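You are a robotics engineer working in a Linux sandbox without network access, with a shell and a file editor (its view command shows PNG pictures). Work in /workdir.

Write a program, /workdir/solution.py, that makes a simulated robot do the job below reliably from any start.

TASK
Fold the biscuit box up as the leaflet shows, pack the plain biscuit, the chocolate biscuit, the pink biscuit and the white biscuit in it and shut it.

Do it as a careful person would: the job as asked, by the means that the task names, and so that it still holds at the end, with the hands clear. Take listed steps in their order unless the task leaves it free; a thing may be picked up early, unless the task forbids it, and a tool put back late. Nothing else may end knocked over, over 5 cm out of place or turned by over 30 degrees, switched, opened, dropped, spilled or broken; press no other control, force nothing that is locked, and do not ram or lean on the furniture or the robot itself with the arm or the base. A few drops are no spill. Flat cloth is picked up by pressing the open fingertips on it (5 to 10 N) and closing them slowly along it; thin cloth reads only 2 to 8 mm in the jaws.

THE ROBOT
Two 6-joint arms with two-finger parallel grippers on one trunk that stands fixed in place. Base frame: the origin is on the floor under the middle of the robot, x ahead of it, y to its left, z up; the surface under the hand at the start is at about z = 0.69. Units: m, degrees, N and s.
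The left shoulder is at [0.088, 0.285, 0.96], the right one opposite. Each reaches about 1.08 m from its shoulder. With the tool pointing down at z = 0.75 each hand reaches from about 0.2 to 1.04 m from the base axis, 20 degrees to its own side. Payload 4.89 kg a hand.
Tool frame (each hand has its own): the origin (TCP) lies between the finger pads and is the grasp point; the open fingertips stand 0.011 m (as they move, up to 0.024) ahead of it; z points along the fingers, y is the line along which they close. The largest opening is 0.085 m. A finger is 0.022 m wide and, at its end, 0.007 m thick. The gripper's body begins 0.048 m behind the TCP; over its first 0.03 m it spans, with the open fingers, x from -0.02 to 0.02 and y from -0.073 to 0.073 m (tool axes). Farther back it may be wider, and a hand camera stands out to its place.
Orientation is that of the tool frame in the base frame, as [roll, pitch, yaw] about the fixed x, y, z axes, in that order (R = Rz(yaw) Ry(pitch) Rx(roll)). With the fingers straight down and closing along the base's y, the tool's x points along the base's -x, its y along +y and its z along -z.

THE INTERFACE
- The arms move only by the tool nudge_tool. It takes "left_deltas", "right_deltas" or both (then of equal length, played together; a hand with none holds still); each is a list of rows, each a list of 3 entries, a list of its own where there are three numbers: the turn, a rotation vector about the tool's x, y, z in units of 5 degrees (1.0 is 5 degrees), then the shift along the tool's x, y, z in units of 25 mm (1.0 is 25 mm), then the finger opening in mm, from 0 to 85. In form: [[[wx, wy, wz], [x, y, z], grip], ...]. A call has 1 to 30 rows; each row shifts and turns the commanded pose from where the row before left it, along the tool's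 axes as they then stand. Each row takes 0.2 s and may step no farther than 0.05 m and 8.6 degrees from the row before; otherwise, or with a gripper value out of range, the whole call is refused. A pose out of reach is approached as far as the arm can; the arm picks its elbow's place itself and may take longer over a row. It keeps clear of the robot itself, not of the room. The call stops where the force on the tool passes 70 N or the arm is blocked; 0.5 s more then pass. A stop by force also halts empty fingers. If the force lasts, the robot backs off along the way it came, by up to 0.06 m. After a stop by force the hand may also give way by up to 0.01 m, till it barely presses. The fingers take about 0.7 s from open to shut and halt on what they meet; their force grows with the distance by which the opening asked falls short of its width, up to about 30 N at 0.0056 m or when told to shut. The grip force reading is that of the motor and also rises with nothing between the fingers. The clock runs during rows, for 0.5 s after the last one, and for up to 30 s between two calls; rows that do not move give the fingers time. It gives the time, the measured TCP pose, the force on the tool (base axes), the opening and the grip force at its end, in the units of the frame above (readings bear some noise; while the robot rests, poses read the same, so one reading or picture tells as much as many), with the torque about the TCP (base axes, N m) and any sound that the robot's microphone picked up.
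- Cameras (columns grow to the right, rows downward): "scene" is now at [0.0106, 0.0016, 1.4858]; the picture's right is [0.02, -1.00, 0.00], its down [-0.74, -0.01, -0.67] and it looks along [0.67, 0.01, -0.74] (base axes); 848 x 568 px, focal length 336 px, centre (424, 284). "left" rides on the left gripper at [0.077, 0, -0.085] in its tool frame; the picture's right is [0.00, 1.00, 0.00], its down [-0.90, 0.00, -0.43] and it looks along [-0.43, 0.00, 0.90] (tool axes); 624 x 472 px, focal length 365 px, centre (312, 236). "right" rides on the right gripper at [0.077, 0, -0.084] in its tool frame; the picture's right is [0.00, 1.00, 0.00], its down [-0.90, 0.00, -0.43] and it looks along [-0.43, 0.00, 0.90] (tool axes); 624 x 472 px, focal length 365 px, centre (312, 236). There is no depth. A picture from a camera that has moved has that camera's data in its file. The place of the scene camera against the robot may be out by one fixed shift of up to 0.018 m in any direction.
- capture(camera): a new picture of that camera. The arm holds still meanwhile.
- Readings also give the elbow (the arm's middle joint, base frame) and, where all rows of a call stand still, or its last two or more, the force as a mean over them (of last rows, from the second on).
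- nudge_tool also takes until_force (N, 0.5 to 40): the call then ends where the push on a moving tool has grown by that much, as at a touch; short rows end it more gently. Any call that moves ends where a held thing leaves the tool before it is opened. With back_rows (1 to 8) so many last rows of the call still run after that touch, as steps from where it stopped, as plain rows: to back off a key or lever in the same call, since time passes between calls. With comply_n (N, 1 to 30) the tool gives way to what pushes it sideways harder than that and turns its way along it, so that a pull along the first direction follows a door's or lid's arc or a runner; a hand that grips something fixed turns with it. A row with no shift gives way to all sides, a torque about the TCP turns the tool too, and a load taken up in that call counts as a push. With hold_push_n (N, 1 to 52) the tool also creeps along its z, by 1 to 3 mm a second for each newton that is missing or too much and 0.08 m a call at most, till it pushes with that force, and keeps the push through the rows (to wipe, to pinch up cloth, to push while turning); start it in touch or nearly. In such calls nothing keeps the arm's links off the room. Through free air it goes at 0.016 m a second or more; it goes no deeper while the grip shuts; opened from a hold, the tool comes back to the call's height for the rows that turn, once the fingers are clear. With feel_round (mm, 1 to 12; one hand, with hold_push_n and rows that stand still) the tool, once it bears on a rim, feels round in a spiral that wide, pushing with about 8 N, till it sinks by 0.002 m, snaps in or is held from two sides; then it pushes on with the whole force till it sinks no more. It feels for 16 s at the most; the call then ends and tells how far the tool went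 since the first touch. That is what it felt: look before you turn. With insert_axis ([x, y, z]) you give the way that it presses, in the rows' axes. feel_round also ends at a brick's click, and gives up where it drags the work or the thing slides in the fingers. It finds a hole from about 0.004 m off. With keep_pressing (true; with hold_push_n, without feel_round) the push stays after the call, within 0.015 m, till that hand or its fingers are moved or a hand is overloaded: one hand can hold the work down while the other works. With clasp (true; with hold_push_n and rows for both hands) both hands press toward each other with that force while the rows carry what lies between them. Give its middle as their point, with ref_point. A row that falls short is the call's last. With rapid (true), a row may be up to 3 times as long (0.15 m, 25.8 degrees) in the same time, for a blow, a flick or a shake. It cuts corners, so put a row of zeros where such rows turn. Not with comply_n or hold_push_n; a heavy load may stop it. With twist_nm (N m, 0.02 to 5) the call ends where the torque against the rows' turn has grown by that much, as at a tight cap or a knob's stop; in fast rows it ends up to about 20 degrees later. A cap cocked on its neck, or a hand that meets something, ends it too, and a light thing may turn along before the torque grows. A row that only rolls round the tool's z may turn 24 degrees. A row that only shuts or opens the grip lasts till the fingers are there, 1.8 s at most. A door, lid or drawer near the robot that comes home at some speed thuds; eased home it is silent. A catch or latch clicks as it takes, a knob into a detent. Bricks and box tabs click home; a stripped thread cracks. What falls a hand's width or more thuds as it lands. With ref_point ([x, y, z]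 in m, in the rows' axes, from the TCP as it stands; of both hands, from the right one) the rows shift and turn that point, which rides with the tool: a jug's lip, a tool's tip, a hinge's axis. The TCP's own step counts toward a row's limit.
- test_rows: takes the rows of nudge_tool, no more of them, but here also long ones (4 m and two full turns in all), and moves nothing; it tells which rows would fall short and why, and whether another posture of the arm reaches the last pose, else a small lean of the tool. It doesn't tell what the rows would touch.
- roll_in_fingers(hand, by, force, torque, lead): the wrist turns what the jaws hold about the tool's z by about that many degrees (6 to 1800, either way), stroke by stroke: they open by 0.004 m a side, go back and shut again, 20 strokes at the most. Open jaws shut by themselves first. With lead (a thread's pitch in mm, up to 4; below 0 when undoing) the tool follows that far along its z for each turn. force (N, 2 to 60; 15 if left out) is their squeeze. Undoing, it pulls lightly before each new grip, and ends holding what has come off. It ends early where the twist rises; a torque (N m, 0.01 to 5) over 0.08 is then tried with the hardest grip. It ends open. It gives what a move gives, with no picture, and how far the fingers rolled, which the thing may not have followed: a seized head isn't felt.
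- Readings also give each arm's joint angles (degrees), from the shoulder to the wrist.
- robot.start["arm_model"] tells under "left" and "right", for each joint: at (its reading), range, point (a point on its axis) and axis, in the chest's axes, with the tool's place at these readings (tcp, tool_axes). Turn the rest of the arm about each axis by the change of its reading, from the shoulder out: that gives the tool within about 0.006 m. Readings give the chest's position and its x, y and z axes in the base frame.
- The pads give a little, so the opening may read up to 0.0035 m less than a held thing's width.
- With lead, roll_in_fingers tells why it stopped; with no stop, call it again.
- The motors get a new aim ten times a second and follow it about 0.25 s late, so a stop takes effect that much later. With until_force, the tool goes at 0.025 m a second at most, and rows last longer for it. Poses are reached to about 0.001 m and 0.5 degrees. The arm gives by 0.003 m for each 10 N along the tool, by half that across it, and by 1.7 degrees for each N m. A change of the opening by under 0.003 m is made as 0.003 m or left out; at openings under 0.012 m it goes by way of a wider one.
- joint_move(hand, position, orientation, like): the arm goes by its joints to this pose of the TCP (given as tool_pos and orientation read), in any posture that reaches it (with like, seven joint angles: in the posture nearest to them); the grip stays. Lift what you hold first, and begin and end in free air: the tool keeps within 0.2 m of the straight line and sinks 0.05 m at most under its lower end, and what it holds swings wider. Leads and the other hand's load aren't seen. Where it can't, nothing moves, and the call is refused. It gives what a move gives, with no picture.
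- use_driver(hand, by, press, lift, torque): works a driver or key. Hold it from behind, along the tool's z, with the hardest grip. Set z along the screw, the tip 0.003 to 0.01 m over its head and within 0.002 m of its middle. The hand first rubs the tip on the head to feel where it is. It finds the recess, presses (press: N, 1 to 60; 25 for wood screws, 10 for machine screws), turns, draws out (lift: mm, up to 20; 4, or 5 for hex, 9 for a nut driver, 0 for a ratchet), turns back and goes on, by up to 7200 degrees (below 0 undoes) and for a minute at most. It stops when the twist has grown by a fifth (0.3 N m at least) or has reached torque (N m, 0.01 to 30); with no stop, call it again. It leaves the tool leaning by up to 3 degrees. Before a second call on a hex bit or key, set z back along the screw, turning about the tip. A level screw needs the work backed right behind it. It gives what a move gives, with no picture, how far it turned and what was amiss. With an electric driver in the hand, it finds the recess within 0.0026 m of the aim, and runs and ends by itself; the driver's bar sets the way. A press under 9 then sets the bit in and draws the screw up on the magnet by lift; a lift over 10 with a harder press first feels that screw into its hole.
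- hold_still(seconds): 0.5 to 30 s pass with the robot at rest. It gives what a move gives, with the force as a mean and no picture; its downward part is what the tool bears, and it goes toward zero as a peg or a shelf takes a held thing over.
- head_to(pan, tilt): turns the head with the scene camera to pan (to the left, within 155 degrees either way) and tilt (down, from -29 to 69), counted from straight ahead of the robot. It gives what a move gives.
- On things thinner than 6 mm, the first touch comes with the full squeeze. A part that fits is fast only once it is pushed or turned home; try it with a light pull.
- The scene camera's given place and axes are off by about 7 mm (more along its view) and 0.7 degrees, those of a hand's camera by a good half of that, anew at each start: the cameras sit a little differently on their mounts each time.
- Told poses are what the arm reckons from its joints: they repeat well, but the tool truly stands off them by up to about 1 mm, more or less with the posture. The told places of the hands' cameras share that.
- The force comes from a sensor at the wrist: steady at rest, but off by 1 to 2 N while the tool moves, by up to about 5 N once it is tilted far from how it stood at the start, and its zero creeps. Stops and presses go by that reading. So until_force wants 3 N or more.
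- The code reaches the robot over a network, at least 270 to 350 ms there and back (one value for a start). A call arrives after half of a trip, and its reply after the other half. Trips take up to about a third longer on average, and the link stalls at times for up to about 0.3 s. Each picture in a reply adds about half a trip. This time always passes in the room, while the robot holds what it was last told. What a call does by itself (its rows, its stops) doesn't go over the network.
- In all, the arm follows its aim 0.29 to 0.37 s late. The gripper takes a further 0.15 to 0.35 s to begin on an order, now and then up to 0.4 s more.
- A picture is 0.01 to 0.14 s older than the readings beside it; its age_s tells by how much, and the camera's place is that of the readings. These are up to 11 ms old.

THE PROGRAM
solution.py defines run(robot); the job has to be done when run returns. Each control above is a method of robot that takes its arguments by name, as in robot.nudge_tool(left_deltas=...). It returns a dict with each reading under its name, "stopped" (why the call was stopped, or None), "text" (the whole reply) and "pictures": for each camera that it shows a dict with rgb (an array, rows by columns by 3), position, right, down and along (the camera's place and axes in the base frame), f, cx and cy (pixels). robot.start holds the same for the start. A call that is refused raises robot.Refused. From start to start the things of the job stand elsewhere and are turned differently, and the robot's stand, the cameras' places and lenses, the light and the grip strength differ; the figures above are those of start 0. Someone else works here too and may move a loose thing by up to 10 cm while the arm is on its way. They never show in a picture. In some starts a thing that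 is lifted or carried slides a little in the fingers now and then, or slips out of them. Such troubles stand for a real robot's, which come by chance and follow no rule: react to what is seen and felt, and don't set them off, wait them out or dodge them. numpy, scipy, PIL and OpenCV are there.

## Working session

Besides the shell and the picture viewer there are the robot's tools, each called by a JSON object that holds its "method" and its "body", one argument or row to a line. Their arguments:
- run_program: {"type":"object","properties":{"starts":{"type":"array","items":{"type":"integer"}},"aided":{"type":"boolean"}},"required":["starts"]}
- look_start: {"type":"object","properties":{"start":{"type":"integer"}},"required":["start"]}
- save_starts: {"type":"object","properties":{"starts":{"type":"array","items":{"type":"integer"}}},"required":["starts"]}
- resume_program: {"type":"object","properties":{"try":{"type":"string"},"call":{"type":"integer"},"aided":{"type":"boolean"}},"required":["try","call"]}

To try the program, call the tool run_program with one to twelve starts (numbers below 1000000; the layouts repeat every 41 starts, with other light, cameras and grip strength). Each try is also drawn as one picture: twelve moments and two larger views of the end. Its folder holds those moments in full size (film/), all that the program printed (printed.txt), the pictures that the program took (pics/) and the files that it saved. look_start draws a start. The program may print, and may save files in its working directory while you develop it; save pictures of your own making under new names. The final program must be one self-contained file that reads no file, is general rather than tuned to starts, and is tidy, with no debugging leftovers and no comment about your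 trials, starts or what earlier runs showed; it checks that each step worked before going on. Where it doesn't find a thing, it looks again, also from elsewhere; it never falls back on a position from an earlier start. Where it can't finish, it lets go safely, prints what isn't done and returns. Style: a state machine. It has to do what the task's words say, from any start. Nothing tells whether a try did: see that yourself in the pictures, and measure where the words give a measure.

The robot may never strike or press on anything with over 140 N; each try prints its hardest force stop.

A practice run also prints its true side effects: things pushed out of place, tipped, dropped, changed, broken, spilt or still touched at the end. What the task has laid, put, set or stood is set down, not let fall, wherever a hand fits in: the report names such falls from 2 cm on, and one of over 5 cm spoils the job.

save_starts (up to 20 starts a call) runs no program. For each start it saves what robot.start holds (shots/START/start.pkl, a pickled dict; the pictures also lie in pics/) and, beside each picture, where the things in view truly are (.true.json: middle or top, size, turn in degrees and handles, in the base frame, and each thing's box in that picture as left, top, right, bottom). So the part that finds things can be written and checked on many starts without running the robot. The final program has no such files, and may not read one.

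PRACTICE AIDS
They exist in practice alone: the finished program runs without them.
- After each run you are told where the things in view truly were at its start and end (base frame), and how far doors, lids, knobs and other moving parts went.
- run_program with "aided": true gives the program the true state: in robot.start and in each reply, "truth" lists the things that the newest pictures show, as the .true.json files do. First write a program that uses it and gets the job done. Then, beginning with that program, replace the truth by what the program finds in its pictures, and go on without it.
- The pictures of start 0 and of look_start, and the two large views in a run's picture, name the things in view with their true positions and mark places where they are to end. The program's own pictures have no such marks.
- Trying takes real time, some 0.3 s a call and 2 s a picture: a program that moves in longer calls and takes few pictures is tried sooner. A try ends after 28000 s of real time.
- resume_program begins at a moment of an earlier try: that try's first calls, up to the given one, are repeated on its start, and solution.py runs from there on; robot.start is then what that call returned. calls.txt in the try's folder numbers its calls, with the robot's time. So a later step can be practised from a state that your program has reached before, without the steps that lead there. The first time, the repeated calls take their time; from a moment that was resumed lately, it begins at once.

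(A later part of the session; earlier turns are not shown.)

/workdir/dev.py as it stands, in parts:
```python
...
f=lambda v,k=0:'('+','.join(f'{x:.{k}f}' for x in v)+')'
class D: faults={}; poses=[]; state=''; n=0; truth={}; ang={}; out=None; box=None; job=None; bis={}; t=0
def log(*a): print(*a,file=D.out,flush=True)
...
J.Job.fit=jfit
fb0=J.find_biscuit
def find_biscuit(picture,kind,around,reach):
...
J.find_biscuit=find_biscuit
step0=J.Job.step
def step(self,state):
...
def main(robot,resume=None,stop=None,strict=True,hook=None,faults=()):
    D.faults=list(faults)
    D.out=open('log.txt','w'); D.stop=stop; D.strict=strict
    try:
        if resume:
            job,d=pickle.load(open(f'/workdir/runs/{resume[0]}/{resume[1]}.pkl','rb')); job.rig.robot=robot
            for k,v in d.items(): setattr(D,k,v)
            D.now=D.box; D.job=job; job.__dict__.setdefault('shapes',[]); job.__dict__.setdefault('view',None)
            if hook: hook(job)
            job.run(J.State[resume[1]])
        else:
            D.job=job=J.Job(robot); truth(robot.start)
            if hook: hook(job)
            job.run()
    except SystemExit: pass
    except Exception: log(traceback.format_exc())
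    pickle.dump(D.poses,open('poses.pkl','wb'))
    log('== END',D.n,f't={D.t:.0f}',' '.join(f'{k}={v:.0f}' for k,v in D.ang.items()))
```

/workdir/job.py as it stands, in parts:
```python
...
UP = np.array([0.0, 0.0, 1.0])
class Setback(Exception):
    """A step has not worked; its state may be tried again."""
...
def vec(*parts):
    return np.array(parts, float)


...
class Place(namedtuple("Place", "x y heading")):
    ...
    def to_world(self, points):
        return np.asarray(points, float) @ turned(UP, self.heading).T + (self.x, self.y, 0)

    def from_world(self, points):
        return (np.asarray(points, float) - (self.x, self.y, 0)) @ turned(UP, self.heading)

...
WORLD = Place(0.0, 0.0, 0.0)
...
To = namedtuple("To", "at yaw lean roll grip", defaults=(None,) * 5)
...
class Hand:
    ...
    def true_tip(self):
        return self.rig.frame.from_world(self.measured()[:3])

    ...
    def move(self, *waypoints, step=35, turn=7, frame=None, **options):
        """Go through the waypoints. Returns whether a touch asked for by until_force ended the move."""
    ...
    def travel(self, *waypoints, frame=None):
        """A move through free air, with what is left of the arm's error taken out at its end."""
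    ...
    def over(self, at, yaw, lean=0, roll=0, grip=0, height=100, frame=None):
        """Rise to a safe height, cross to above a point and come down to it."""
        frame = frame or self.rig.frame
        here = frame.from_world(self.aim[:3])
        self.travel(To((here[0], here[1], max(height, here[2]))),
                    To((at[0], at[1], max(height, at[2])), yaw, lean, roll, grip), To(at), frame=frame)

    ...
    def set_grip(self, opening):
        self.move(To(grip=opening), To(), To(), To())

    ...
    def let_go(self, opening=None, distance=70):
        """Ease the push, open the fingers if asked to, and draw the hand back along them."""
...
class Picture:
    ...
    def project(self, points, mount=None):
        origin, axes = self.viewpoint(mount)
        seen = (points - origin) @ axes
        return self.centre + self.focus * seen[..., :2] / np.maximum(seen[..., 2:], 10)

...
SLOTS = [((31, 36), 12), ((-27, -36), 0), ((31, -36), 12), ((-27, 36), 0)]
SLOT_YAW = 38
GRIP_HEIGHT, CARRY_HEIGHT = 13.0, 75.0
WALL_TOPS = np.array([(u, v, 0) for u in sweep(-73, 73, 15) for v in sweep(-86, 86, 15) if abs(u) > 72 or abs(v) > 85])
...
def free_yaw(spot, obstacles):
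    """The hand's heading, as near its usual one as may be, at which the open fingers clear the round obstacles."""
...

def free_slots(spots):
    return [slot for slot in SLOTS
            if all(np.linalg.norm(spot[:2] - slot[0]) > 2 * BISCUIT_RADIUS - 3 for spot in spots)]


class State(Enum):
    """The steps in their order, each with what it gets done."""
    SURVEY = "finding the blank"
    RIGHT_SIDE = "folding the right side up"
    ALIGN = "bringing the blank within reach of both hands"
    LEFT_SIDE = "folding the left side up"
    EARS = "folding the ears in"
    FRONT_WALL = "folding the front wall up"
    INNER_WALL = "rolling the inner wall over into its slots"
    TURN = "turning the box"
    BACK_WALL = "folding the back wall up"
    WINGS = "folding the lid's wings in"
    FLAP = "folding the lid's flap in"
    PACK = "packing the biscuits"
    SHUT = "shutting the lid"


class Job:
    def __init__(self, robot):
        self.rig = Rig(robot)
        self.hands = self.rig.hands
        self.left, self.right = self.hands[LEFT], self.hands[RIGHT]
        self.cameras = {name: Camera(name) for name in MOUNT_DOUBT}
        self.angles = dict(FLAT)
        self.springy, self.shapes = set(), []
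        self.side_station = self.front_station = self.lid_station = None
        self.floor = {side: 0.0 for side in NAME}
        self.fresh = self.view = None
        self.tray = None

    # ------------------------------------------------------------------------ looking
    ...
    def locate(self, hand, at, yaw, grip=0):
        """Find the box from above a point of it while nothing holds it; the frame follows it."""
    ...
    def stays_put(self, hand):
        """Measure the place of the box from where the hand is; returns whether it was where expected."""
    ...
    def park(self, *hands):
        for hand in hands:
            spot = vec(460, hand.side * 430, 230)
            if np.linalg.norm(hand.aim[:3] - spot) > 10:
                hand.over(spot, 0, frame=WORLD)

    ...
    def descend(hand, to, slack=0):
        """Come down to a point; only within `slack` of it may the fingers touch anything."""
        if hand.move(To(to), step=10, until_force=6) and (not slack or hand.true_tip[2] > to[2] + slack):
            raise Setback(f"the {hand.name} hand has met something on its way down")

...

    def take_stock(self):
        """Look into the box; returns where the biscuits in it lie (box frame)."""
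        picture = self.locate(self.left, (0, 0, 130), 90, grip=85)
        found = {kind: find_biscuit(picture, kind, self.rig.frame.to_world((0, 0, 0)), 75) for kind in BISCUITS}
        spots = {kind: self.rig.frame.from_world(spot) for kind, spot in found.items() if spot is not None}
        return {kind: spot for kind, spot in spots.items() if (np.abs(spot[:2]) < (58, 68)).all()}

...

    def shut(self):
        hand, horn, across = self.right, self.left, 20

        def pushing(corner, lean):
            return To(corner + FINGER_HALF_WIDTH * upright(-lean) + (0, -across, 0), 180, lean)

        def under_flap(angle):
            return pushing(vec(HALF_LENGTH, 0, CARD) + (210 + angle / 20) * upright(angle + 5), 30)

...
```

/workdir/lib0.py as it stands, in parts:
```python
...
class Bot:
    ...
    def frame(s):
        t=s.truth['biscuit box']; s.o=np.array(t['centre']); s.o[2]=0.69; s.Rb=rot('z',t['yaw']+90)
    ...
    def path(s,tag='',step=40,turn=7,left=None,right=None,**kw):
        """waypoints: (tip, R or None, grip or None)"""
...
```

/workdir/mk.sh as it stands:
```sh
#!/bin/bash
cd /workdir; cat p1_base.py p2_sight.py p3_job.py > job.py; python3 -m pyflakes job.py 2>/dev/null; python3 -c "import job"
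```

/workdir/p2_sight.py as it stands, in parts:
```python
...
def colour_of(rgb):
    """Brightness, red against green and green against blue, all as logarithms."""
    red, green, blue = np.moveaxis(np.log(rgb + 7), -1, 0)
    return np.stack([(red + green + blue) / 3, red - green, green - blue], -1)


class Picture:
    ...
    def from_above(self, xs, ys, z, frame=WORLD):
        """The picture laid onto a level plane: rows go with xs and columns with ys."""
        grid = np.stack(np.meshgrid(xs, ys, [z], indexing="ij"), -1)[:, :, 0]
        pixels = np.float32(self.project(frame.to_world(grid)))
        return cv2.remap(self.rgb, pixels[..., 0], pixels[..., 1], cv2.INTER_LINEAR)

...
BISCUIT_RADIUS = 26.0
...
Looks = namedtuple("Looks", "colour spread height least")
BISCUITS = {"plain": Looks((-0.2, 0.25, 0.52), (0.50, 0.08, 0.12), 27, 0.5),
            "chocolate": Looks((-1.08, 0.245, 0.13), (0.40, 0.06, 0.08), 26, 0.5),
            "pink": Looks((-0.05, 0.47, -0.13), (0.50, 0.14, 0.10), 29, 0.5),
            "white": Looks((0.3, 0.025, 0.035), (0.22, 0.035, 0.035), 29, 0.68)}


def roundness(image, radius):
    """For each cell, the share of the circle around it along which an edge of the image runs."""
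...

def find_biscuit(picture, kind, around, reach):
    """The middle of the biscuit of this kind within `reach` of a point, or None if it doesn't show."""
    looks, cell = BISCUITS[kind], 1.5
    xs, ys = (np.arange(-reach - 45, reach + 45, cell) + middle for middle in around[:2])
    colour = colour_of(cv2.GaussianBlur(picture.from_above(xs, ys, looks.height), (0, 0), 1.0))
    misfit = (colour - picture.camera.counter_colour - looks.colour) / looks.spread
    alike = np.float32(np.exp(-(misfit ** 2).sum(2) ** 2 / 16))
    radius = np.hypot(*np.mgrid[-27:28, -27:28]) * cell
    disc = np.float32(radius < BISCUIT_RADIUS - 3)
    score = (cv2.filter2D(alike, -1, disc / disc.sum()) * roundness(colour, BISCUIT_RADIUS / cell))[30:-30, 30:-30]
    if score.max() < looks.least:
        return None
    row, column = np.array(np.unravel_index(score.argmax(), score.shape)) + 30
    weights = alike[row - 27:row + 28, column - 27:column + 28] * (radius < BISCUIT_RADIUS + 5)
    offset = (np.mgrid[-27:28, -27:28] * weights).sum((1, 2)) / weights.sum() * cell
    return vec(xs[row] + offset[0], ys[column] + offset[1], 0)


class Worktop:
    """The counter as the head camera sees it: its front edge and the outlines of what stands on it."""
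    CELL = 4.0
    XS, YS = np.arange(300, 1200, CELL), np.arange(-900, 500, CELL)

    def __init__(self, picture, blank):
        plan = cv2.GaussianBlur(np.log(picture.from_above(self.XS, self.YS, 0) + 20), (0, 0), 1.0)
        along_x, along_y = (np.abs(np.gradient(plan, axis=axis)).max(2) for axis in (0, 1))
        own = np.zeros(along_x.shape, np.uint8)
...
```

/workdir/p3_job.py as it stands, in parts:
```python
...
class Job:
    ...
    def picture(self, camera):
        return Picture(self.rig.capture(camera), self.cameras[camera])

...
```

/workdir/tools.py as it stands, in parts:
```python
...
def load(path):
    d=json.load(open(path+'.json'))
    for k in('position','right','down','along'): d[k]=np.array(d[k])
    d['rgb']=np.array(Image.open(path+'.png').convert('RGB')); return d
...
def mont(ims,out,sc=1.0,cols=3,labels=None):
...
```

View /workdir/w/ends.png

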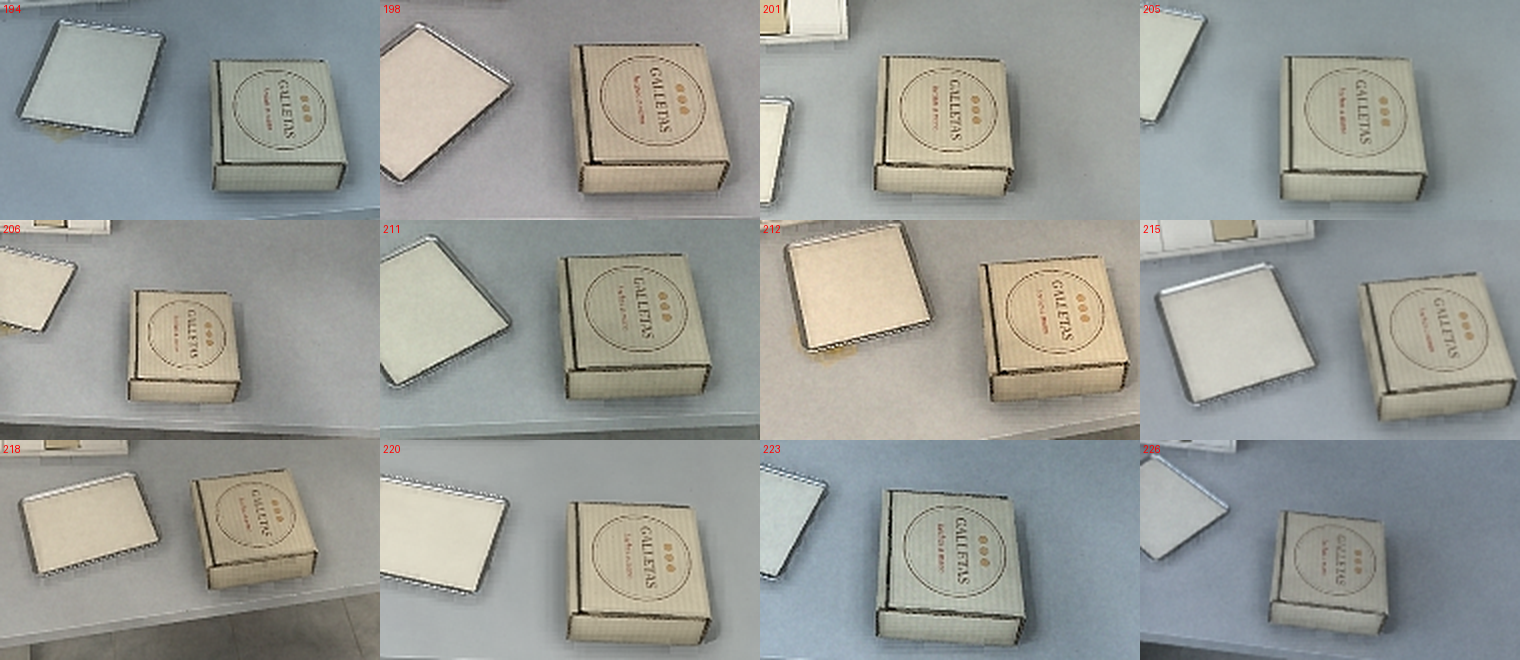

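```bash
cd /workdir && cp p2_sight.py w/p2_063.py && cp p3_job.py w/p3_063.py && cat w/scores.py && python3 - <<'EOF'
import re
s=open('p2_sight.py').read()
a=s.index('def find_biscuit('); b=s.index('class Worktop')
new='''def find_biscuits(picture, around, reach):
    """The biscuits that show within `reach` of a point; an iced one that lies upside down passes for plain."""
    cell, found = 1.5, []
    xs, ys = (np.arange(-reach - 45, reach + 45, cell) + middle for middle in around[:2])
    window = np.mgrid[-27:28, -27:28] * cell
    radius = np.hypot(*window)
    disc = np.float32(radius < BISCUIT_RADIUS - 3)
    for kind, looks in BISCUITS.items():
        colour = colour_of(cv2.GaussianBlur(picture.from_above(xs, ys, looks.height), (0, 0), 1.0))
        misfit = (colour - picture.camera.counter_colour - looks.colour) / looks.spread
        alike = np.float32(np.exp(-(misfit ** 2).sum(2) ** 2 / 16))
        score = cv2.filter2D(alike, -1, disc / disc.sum()) * roundness(colour, BISCUIT_RADIUS / cell)
        score = np.pad(score[30:-30, 30:-30], 30)
        while score.max() >= looks.least:
            row, column = np.unravel_index(score.argmax(), score.shape)
            patch = np.s_[row - 27:row + 28, column - 27:column + 28]
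            weights = alike[patch] * (radius < BISCUIT_RADIUS + 5)
            offset = (window * weights).sum((1, 2)) / weights.sum()
            found.append(Biscuit(kind, vec(xs[row] + offset[0], ys[column] + offset[1], 0)))
            score[patch] = 0
    return found


'''
s=s[:a]+new+s[b:]
s=s.replace('''            "white": Looks((0.3, 0.025, 0.035), (0.22, 0.035, 0.035), 29, 0.68)}
''','''            "white": Looks((0.3, 0.025, 0.035), (0.22, 0.035, 0.035), 29, 0.68)}
Biscuit = namedtuple("Biscuit", "kind spot")
''')
open('p2_sight.py','w').write(s)
EOF
grep -n "== PACK" runs/062*/log.txt
```

```text
import sys,pickle,numpy as np,inspect,cv2
sys.path.insert(0,'/workdir')
import job as J
from tools import load
src=inspect.getsource(J.find_biscuit).replace('    if score.max() < ','    LAST[:]=score,xs[30:-30],ys[30:-30]\n    if score.max() < ')
J.LAST=[0]; exec(src,J.__dict__)
res=[]
for p,cam,bis,fn in pickle.load(open('w/bisdata.pkl','rb')):
    P=J.Picture(load(p),cam)
    o=P.told_origin; a=P.told_axes[:,2]; c=o-a*o[2]/a[2]
    if cam.name=='scene': c=np.array([700,100,0])
    for kind in J.BISCUITS:
        t=bis[kind]
        J.find_biscuit(P,kind,c,170); sc,xs,ys=J.LAST
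        d=np.hypot(*np.meshgrid(xs-t[0],ys-t[1],indexing='ij'))
        px=P.project(np.array([[t[0]+26*np.cos(a),t[1]+26*np.sin(a),28] for a in np.arange(0,6.28,0.4)]))
        inside=((px>0)&(px<P.rgb.shape[1::-1])).all()
        e=None; ts=np.nan
        if inside and d.min()<2:
            ts=sc[d<10].max(); s=J.find_biscuit(P,kind,t,20)
            if s is not None: e=np.linalg.norm(s[:2]-t[:2])
        res.append((kind,p,fn,ts,sc[d>30].max(),e,np.linalg.norm(t[:2]-c[:2])))
pickle.dump(res,open('w/scores.pkl','wb'))
for fn in sorted({r[2] for r in res}):
  for kind in J.BISCUITS:
    R=[r for r in res if r[0]==kind and r[2]==fn]
    g=[r[3] for r in R if r[3]==r[3]]; n=[r[3] for r in R if r[3]==r[3] and r[6]<60]; e=[r[5] for r in R if r[5] is not None]
    pc=lambda g,q:np.round(np.percentile(g,q),2) if g else ''
    print(fn,kind,len(g),'true',pc(g,[0,10,50]),'near',pc(n,[0,10,50]),'false',pc([r[4] for r in R],[50,90,100]),'err',pc(e,[50,90,100]))
runs/062_start185/log.txt:374:== PACK after call 332 t=913 RS=90 RF=90 RB=87 LS=90 LB=91 LF=90 BW=2 IW=92 WT=87 FW=90 LID=0 FL=54 LW=93 RW=92
runs/062_start185/log.txt:452:== PACK after call 390 t=1033 RS=90 RF=90 RB=87 LS=90 LB=91 LF=90 BW=2 IW=92 WT=87 FW=90 LID=0 FL=54 LW=93 RW=92
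runs/062_start185/log.txt:466:== PACK after call 399 t=1048 RS=90 RF=90 RB=87 LS=90 LB=91 LF=90 BW=2 IW=92 WT=87 FW=90 LID=0 FL=54 LW=93 RW=92
runs/062_start185/log.txt:478:== PACK after call 406 t=1062 RS=90 RF=90 RB=87 LS=90 LB=91 LF=90 BW=2 IW=92 WT=87 FW=90 LID=0 FL=54 LW=93 RW=92
runs/062_start185/log.txt:490:== PACK after call 413 t=1076 RS=90 RF=90 RB=87 LS=90 LB=91 LF=90 BW=2 IW=92 WT=87 FW=90 LID=0 FL=54 LW=93 RW=92
runs/062_start186/log.txt:384:== PACK after call 339 t=926 RS=89 RF=90 RB=92 LS=89 LF=89 LB=90 BW=3 IW=90 WT=90 FW=90 LID=-0 FL=54 LW=92 RW=91
runs/062_start186/log.txt:465:== PACK after call 398 t=1045 RS=89 RF=90 RB=92 LS=89 LF=89 LB=90 BW=3 IW=90 WT=90 FW=90 LID=-0 FL=54 LW=92 RW=91
runs/062_start186/log.txt:480:== PACK after call 408 t=1061 RS=89 RF=90 RB=92 LS=89 LF=89 LB=90 BW=3 IW=90 WT=90 FW=90 LID=-0 FL=54 LW=92 RW=91
runs/062_start186/log.txt:494:== PACK after call 417 t=1078 RS=89 RF=90 RB=92 LS=89 LF=89 LB=90 BW=3 IW=90 WT=90 FW=90 LID=-0 FL=54 LW=92 RW=91
runs/062_start186/log.txt:508:== PACK after call 426 t=1096 RS=89 RF=90 RB=92 LS=89 LF=89 LB=90 BW=3 IW=90 WT=90 FW=90 LID=-0 FL=54 LW=92 RW=91
runs/062_start188/log.txt:374:== PACK after call 332 t=895 RS=90 RB=89 RF=91 LS=90 LB=89 LF=90 BW=2 IW=93 WT=86 FW=90 LID=0 FL=56 LW=93 RW=92
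runs/062_start188/log.txt:476:== PACK after call 407 t=1045 RS=90 RB=89 RF=91 LS=90 LB=89 LF=90 BW=4 IW=93 WT=86 FW=90 LID=0 FL=56 LW=93 RW=92
runs/062_start188/log.txt:489:== PACK after call 414 t=1057 RS=90 RB=89 RF=91 LS=90 LB=89 LF=90 BW=4 IW=93 WT=86 FW=90 LID=0 FL=56 LW=93 RW=92
runs/062_start188/log.txt:503:== PACK after call 422 t=1072 RS=90 RB=89 RF=91 LS=90 LB=89 LF=90 BW=4 IW=93 WT=86 FW=90 LID=0 FL=56 LW=93 RW=92
runs/062_start188/log.txt:516:== PACK after call 429 t=1086 RS=90 RB=89 RF=91 LS=90 LB=89 LF=90 BW=4 IW=93 WT=86 FW=90 LID=0 FL=56 LW=93 RW=92
runs/062_start191/log.txt:373:== PACK after call 331 t=894 RS=90 RB=90 RF=91 LS=90 LF=90 LB=90 BW=2 IW=90 WT=89 FW=90 LID=0 FL=56 LW=92 RW=93
runs/062_start191/log.txt:430:== PACK after call 372 t=977 RS=90 RB=90 RF=91 LS=90 LF=90 LB=90 BW=2 IW=90 WT=89 FW=90 LID=0 FL=56 LW=92 RW=93
runs/062_start193/log.txt:371:== PACK after call 329 t=894 RS=90 RB=89 RF=90 LS=90 LF=89 LB=91 BW=3 IW=90 WT=89 FW=90 LID=0 FL=54 LW=92 RW=93
runs/062_start193/log.txt:499:== PACK after call 417 t=1064 RS=90 RB=89 RF=90 LS=90 LF=89 LB=91 BW=3 IW=90 WT=89 FW=90 LID=0 FL=54 LW=92 RW=93
runs/062_start193/log.txt:513:== PACK after call 425 t=1078 RS=90 RB=89 RF=90 LS=90 LF=89 LB=91 BW=3 IW=90 WT=89 FW=90 LID=0 FL=54 LW=92 RW=93
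runs/062_start193/log.txt:526:== PACK after call 432 t=1092 RS=90 RB=89 RF=90 LS=90 LF=89 LB=91 BW=3 IW=90 WT=89 FW=90 LID=0 FL=54 LW=92 RW=93
runs/062_start193/log.txt:540:== PACK after call 440 t=1108 RS=90 RB=89 RF=90 LS=90 LF=89 LB=91 BW=3 IW=90 WT=89 FW=90 LID=0 FL=54 LW=92 RW=93
```

```bash
cd /workdir && python3 - <<'EOF'
s=open('p3_job.py').read()
a=s.index('    def take_stock(self):'); b=s.index('    def shut(self):')
new='''    def in_box(self, biscuit):
        return (np.abs(self.rig.frame.from_world(biscuit.spot)[:2]) < (58, 68)).all()

    def take_stock(self):
        """Look into the box; returns the biscuits in it, and of those the ones that were not set down there."""
        picture = self.locate(self.left, (0, 0, 130), 90, grip=85)
        stock = list(filter(self.in_box, find_biscuits(picture, self.rig.frame.to_world((0, 0, 0)), 75)))
        self.filled = [slot for slot in self.filled if any(self.off(slot, biscuit) < 15 for biscuit in stock)]
        return stock, [biscuit for biscuit in stock if all(self.off(slot, biscuit) >= 15 for slot in self.filled)]

    def off(self, slot, biscuit):
        """How far a biscuit lies from a slot."""
        return np.linalg.norm(self.rig.frame.from_world(biscuit.spot)[:2] - slot)

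    def seek_biscuit(self, missing):
        """Find one of the missing biscuits from above the tray, or else with the head camera."""
        for camera, around, reach in (("left", self.tray, 170), ("scene", self.tray, 250),
                                      ("scene", self.rig.frame.to_world((0, 0, 0)), 400)):
            if camera == "left":
                self.left.over(self.tray + (-20, 20, 170), -45, grip=85, frame=WORLD)
            else:
                self.park(*self.hands.values())
            seen = find_biscuits(self.picture(camera), around, reach)
            for kind in (*missing, "plain"):
                for biscuit in seen:
                    if biscuit.kind == kind and not self.in_box(biscuit):
                        return biscuit
        raise Setback(f"the {missing[0]} biscuit is not in sight")

    def holds_biscuit(self):
        return self.left.width > 42 and self.rig.readings["left_finger_force"] > 2.5

    def pick(self, biscuit, lean):
        """Take a biscuit that has been seen, gently. Returns where it lay and the hand's heading."""
        hand, (kind, spot), yaw = self.left, biscuit, -45
        for _ in range(4):
            hand.over(spot + 75 * UP, yaw, lean, grip=72, frame=WORLD)
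            seen = sorted(find_biscuits(self.picture(hand.name), spot, 130),
                          key=lambda other: (other.kind != kind, np.linalg.norm(other.spot - spot)))
            if not seen or seen[0].kind != kind:
                raise Setback(f"the {kind} biscuit is no longer where it was")
            obstacles = [(other.spot, BISCUIT_RADIUS) for other in seen[1:]]
            obstacles += [(top, 12) for top in self.rig.frame.to_world(WALL_TOPS)]
            aimed, spot, yaw = (spot, yaw), seen[0].spot, free_yaw(seen[0].spot, obstacles)
            if np.linalg.norm(aimed[0] - spot) < 15 and aimed[1] == yaw:
                break
        hand.travel(To(spot + 58 * UP, yaw), frame=WORLD)
        self.descend(hand, self.rig.frame.from_world(spot + GRIP_HEIGHT * UP))
        for opening in (55, 52, 49, 46):
            hand.set_grip(opening)
            if self.holds_biscuit():
                return spot, yaw
        raise Setback(f"the {kind} biscuit is not between the fingers")

    def set_down(self, slot, lean):
        """Carry the biscuit just over the walls to its slot, and let go of it once it stands."""
        for _ in range(3):
            self.left.over((*slot, CARRY_HEIGHT), SLOT_YAW, lean, grip=None, height=CARRY_HEIGHT)
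            if self.stays_put(self.right):
                break
        self.lower_biscuit((*slot, GRIP_HEIGHT - 3))
        self.filled.append(slot)

    def lower_biscuit(self, to):
        if self.holds_biscuit():
            self.left.move(To(to), step=5, until_force=3)
        if not self.holds_biscuit():
            raise Setback("the biscuit has slipped out of the fingers")
        if self.left.true_tip[2] > GRIP_HEIGHT + 14:
            raise Setback("the biscuit has met something above its place")
        self.left.set_grip(59)
        self.left.let_go(distance=75)

    def pack(self):
        """A biscuit that has fallen into the box or has been pushed aside there is taken up and set down anew."""
        for _ in range(2 * len(BISCUITS)):
            stock, strays = self.take_stock()
            if len(self.filled) == len(BISCUITS):
                return
            missing = [kind for kind in BISCUITS if kind not in [biscuit.kind for biscuit in stock]]
            biscuit = strays[0] if strays else self.seek_biscuit(missing)
            others = [other for other in stock if other is not biscuit]
            slot, lean = max(SLOTS, key=lambda option: min(
                [2 * BISCUIT_RADIUS - 3] + [self.off(option[0], other) for other in others]))
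            self.right.over((290, 0, 170), 180)
            source, yaw = self.pick(biscuit, lean)
            try:
                self.set_down(slot, lean)
            except Setback:
                if self.holds_biscuit():
                    self.left.over(source + CARRY_HEIGHT * UP, yaw, lean, grip=None, height=CARRY_HEIGHT, frame=WORLD)
                    self.lower_biscuit(self.rig.frame.from_world(source + (GRIP_HEIGHT - 3) * UP))
                raise
        raise Setback("the biscuits do not all show in the box")

'''
s=s[:a]+new+s[b:]
a=s.index('def free_slots('); b=s.index('class State(')
s=s[:a]+s[b:]
s=s.replace("        self.tray = None\n","        self.tray, self.filled = None, []\n")
open('p3_job.py','w').write(s)

d=open('dev.py').read()
a=d.index('fb0=J.find_biscuit'); b=d.index('step0=J.Job.step')
d=d[:a]+'''fb0=J.find_biscuits
def find_biscuits(picture,around,reach):
    r=fb0(picture,around,reach); out=[]
    for b in r:
        if D.bis:
            n=min(D.bis,key=lambda n:np.linalg.norm(D.bis[n][:2]-b.spot[:2])); out.append(f'{b.kind}={n[:3]}'+f(b.spot[:2]-D.bis[n][:2],1))
        else: out.append(b.kind+f(b.spot[:2]))
    log('   see',*out)
    return r
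J.find_biscuits=find_biscuits
'''+d[b:]
d=d.replace("job.__dict__.setdefault('view',None)","job.__dict__.setdefault('view',None); job.__dict__.setdefault('filled',[])")
open('dev.py','w').write(d)
EOF
./mk.sh; awk 'length>120' job.py; grep -h "lower_biscuit" runs/055_start1{25,30,36}/log.txt runs/062_start191/log.txt | cut -c1-150 | head -50
```

```text
#338 lower_biscuit:1256 L(30.9,35.8,11.8) F(-0.0,-0.2,1.0) w51.2 g8.8 pla(31,36,17,0) stopped in row 13 (left hand): the force on the tool changed by 
#339 lower_biscuit:1259 L(32.2,36.0,9.9) F(-0.3,-0.7,0.4) w59.2  
#340 lower_biscuit:1260 L(18.6,27.1,85.3) F(0.3,-0.3,-0.6) w59.2  
#355 lower_biscuit:1256 L(-27.1,-37.0,11.4) F(0.2,-0.1,0.5) w50.9 g8.7 cho(-26,-37,17,0) stopped in row 13 (left hand): the force on the tool changed 
#356 lower_biscuit:1259 L(-27.1,-37.0,9.4) F(0.3,-0.0,0.1) w59.2  
#357 lower_biscuit:1260 L(-27.1,-36.5,86.3) F(-0.2,0.1,-0.5) w59.2  
#372 lower_biscuit:1256 L(31.7,-36.3,11.8) F(-0.2,-0.1,0.9) w50.9 g7.5 pin(32,-37,17,0) stopped in row 13 (left hand): the force on the tool changed b
#373 lower_biscuit:1259 L(31.8,-36.3,10.2) F(0.2,0.4,1.2) w59.2  
#374 lower_biscuit:1260 L(19.2,-46.0,84.7) F(0.1,-0.4,-0.6) w59.2  
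#389 lower_biscuit:1256 L(-26.9,36.1,12.2) F(-0.0,-0.2,1.0) w50.9 g8.3 whi(-27,36,17,0) stopped in row 13 (left hand): the force on the tool changed b
#390 lower_biscuit:1259 L(-27.0,36.3,10.0) F(-0.2,0.0,0.5) w59.2  
#391 lower_biscuit:1260 L(-27.0,36.2,87.5) F(-0.2,-0.6,-0.5) w59.2  
#340 lower_biscuit:1256 L(31.8,35.7,11.9) F(0.2,-0.3,1.0) w51.5 g4.0 pla(32,36,17,0) stopped in row 13 (left hand): the force on the tool changed by a
#341 lower_biscuit:1259 L(31.8,36.9,9.8) F(-0.4,-0.6,0.7) w59.2  
#342 lower_biscuit:1260 L(18.9,26.1,84.8) F(-0.4,0.2,0.1) w59.2  
#363 lower_biscuit:1256 L(-26.5,-35.8,12.1) F(-0.2,0.3,1.4) w51.2 g4.4 cho(-28,-36,17,0) stopped in row 13 (left hand): the force on the tool changed 
#364 lower_biscuit:1259 L(-26.8,-35.7,9.9) F(-0.5,0.1,0.8) w58.7  
#365 lower_biscuit:1260 L(-27.1,-36.2,87.2) F(-0.3,0.1,0.0) w58.7  
#382 lower_biscuit:1256 L(31.5,-35.6,11.9) F(-0.8,0.3,0.9) w50.8 g4.6 pin(31,-36,17,0) stopped in row 13 (left hand): the force on the tool changed by
#383 lower_biscuit:1259 L(31.5,-35.2,11.0) F(-1.3,0.9,3.4) w59.5 box(633,-192,1,-95,0) cho(-28,-38,17,0) 
#384 lower_biscuit:1260 L(18.5,-44.7,85.0) F(-0.6,-0.5,0.2) w59.5  
#403 lower_biscuit:1256 L(-27.7,35.8,12.0) F(-0.3,-0.2,0.8) w51.5 g5.0 whi(-29,35,17,0) stopped in row 13 (left hand): the force on the tool changed b
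#404 lower_biscuit:1259 L(-27.6,35.8,10.0) F(0.1,-1.1,0.2) w58.7  
#405 lower_biscuit:1260 L(-27.7,36.3,87.1) F(-0.5,-0.3,0.5) w58.7  
#348 lower_biscuit:1256 L(31.1,35.3,11.3) F(0.2,0.0,2.1) w51.1 g5.6 pla(32,36,17,0) stopped in row 13 (left hand): the force on the tool changed by as
#349 lower_biscuit:1259 L(31.8,35.5,9.2) F(-0.5,-0.1,0.8) w59.5  
#350 lower_biscuit:1260 L(18.8,25.7,84.4) F(0.3,0.7,0.3) w59.5  
#366 lower_biscuit:1256 L(-27.0,-35.5,11.6) F(-0.5,-0.1,1.0) w51.1 g9.0 cho(-27,-36,17,0) stopped in row 13 (left hand): the force on the tool changed
#367 lower_biscuit:1259 L(-27.1,-35.7,9.4) F(-0.4,-0.0,0.9) w59.5  
#368 lower_biscuit:1260 L(-26.8,-35.5,86.4) F(-0.4,-0.0,0.3) w59.5  
#384 lower_biscuit:1256 L(31.0,-35.1,11.2) F(-0.4,0.3,1.5) w50.9 g8.8 pin(33,-34,17,0) stopped in row 13 (left hand): the force on the tool changed by
#385 lower_biscuit:1259 L(31.2,-35.1,9.8) F(-0.0,0.9,3.1) w59.3  
#386 lower_biscuit:1260 L(19.0,-44.6,84.4) F(0.0,0.0,0.2) w59.3  
#402 lower_biscuit:1256 L(-27.3,36.2,11.4) F(-0.3,-0.2,0.6) w50.9 g5.9 whi(-27,37,17,0) stopped in row 13 (left hand): the force on the tool changed b
#403 lower_biscuit:1259 L(-27.5,36.0,9.2) F(-0.3,0.1,0.6) w59.5  
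#404 lower_biscuit:1260 L(-27.1,36.6,86.3) F(-0.8,-0.3,-0.5) w59.5  
#347 lower_biscuit:1287 L(31.2,37.0,11.9) F(-0.7,-0.8,0.2) w50.9 g5.5 pla(31,38,17,0) stopped in row 13 (left hand): the force on the tool changed by 
#348 lower_biscuit:1290 L(31.2,36.9,9.8) F(-1.1,-0.8,0.0) w59.5  
#349 lower_biscuit:1291 L(18.2,27.0,85.1) F(0.2,-0.9,-0.9) w59.5  
#390 lower_biscuit:1287 L(-26.7,-36.3,15.4) F(-0.3,-0.4,0.4) w50.9 g6.1 cho(-26,-37,17,180) stopped in row 13 (left hand): the force on the tool chang
#391 lower_biscuit:1290 L(-26.8,-36.6,13.1) F(-0.4,-0.5,0.1) w59.5  
#392 lower_biscuit:1291 L(-26.8,-35.9,90.7) F(-0.4,-0.6,-0.5) w59.5  
#409 lower_biscuit:1287 L(31.5,-35.5,10.9) F(-0.2,-1.0,0.1) w51.2 g7.3 pin(33,-34,17,0) stopped in row 13 (left hand): the force on the tool changed b
#410 lower_biscuit:1290 L(31.3,-35.8,9.6) F(-0.0,-1.2,2.4) w59.5 box(624,-144,1,-90,0) pla(33,36,17,0) pin(34,-36,17,0) 
#411 lower_biscuit:1291 L(19.1,-45.0,84.3) F(-0.0,-0.9,-0.5) w59.5  
#426 lower_biscuit:1287 L(-27.4,35.8,11.6) F(-0.4,-0.7,0.4) w51.2 g6.7 whi(-27,35,17,0) stopped in row 13 (left hand): the force on the tool changed b
#427 lower_biscuit:1290 L(-27.6,35.3,9.5) F(0.2,-1.1,0.0) w59.5  
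#428 lower_biscuit:1291 L(-27.4,35.4,86.9) F(-0.6,-0.9,-0.2) w59.5  
```

```bash
cd /workdir && python3 - <<'EOF'
import glob,re
rows=[]
for p in sorted(glob.glob('runs/05[1-9]*/log.txt')+glob.glob('runs/06*/log.txt')):
    L=open(p).read().split('\n')
    for i,l in enumerate(L):
        m=re.search(r'(pick|set_down|lower_biscuit):\d+ L.* w([\d.]+) g([\d.]+)',l)
        if m: rows.append((m.group(1),float(m.group(2)),float(m.group(3)),p))
import numpy as np, collections
for fn in ('pick','set_down','lower_biscuit'):
    R=[r for r in rows if r[0]==fn]
    b=collections.defaultdict(list)
    for r in R: b[round(r[1])].append(r[2])
    for w in sorted(b): print(fn,w,len(b[w]),np.round(np.percentile(b[w],[0,5,50,95,100]),1))
EOF
cat > w/discs.py <<'EOF'
"""count the discs that the finder gives in the left/scene pictures of the packing phase"""
import sys,pickle,numpy as np,collections
sys.path.insert(0,'/workdir')
import job as J
from tools import load
bad=0;n=0;miss=collections.Counter()
for p,cam,bis,fn in pickle.load(open('w/bisdata.pkl','rb')):
    P=J.Picture(load(p),cam)
    o=P.told_origin; a=P.told_axes[:,2]; c=o-a*o[2]/a[2]
    if cam.name=='scene': c=np.array([700,100,0])
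    found=J.find_biscuits(P,c,400 if cam.name=='scene' else 170)
    for b in found:
        n+=1
        e=np.linalg.norm(bis[b.kind][:2]-b.spot[:2])
        if e>(14 if cam.name=='scene' else 7): bad+=1; print(p,fn,b.kind,b.spot.round(),round(e,1))
    if len({b.kind for b in found})<len(found): print('double',p,[b.kind for b in found])
print(n,'found',bad,'bad')
EOF
time python3 w/discs.py
```

```text
pick 48 1 [11.3 11.3 11.3 11.3 11.3]
pick 49 2 [0.3 0.3 0.4 0.4 0.4]
pick 51 79 [2.8 4.  5.8 8.6 9.1]
pick 52 90 [0.  0.  0.1 4.5 6.6]
pick 53 4 [0.  0.  0.  0.2 0.2]
pick 55 71 [0.  0.  0.1 0.2 0.2]
pick 56 16 [0.  0.  0.  0.1 0.2]
set_down 48 1 [11.4 11.4 11.4 11.4 11.4]
set_down 49 2 [0.  0.  0.1 0.2 0.2]
set_down 50 3 [0.  0.  0.1 0.1 0.1]
set_down 51 105 [2.8 3.8 5.8 8.7 9.2]
set_down 52 8 [4.1 4.1 4.6 6.7 6.8]
lower_biscuit 48 1 [11.1 11.1 11.1 11.1 11.1]
lower_biscuit 51 75 [3.3 3.8 5.7 8.8 9.3]
lower_biscuit 52 6 [4.  4.2 4.9 6.1 6.3]
runs/053_start47/pics/407_left pick pink [704.  64.   0.] 7.5
runs/053_start52/pics/491_left locate chocolate [653. -43.   0.] 14.8
runs/053_start52/pics/510_left locate chocolate [654. -40.   0.] 12.2
runs/053_start80/pics/389_left locate plain [690. -25.   0.] 13.5
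runs/055_start125/pics/399_left pick pink [653. 209.   0.] 9.5
runs/055_start130/pics/446_left pick chocolate [ 597. -169.    0.] 8.7
runs/055_start136/pics/393_left pick pink [800.  55.   0.] 7.0
runs/055_start142/pics/403_left pick pink [715.  99.   0.] 7.8
runs/055_start142/pics/408_left pick pink [716.  99.   0.] 7.8
runs/055_start146/pics/433_left locate chocolate [ 590. -170.    0.] 7.1
runs/055_start159/pics/399_left pick chocolate [654.  89.   0.] 16.0
runs/055_start159/pics/422_left pick pink [773. 121.   0.] 8.3
544 found 12 bad
real	1m17.598s
user	1m16.144s
sys	0m1.119s
```

```bash
cd /workdir && python3 - <<'EOF'
import sys,pickle,numpy as np,cv2
sys.path.insert(0,'/workdir')
import job as J
from tools import *
ims=[]
for p,cam,bis,fn in pickle.load(open('w/bisdata.pkl','rb')):
    if p in('runs/053_start52/pics/491_left','runs/053_start80/pics/389_left','runs/055_start159/pics/399_left'):
        c=load(p); P=J.Picture(c,cam); im=c['rgb'].copy()
        for k,t in bis.items():
            q=P.project(np.array([t[0],t[1],28.])); cv2.circle(im,tuple(np.int32(q)),3,(0,255,0),-1)
        for b in J.find_biscuits(P,bis['chocolate'],170):
            q=P.project(b.spot+[0,0,28]); cv2.circle(im,tuple(np.int32(q)),3,(255,0,0),-1)
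        ims.append(im)
mont(ims,'w/tmp.png',0.8,3)
EOF
```

```text
(no output)
```

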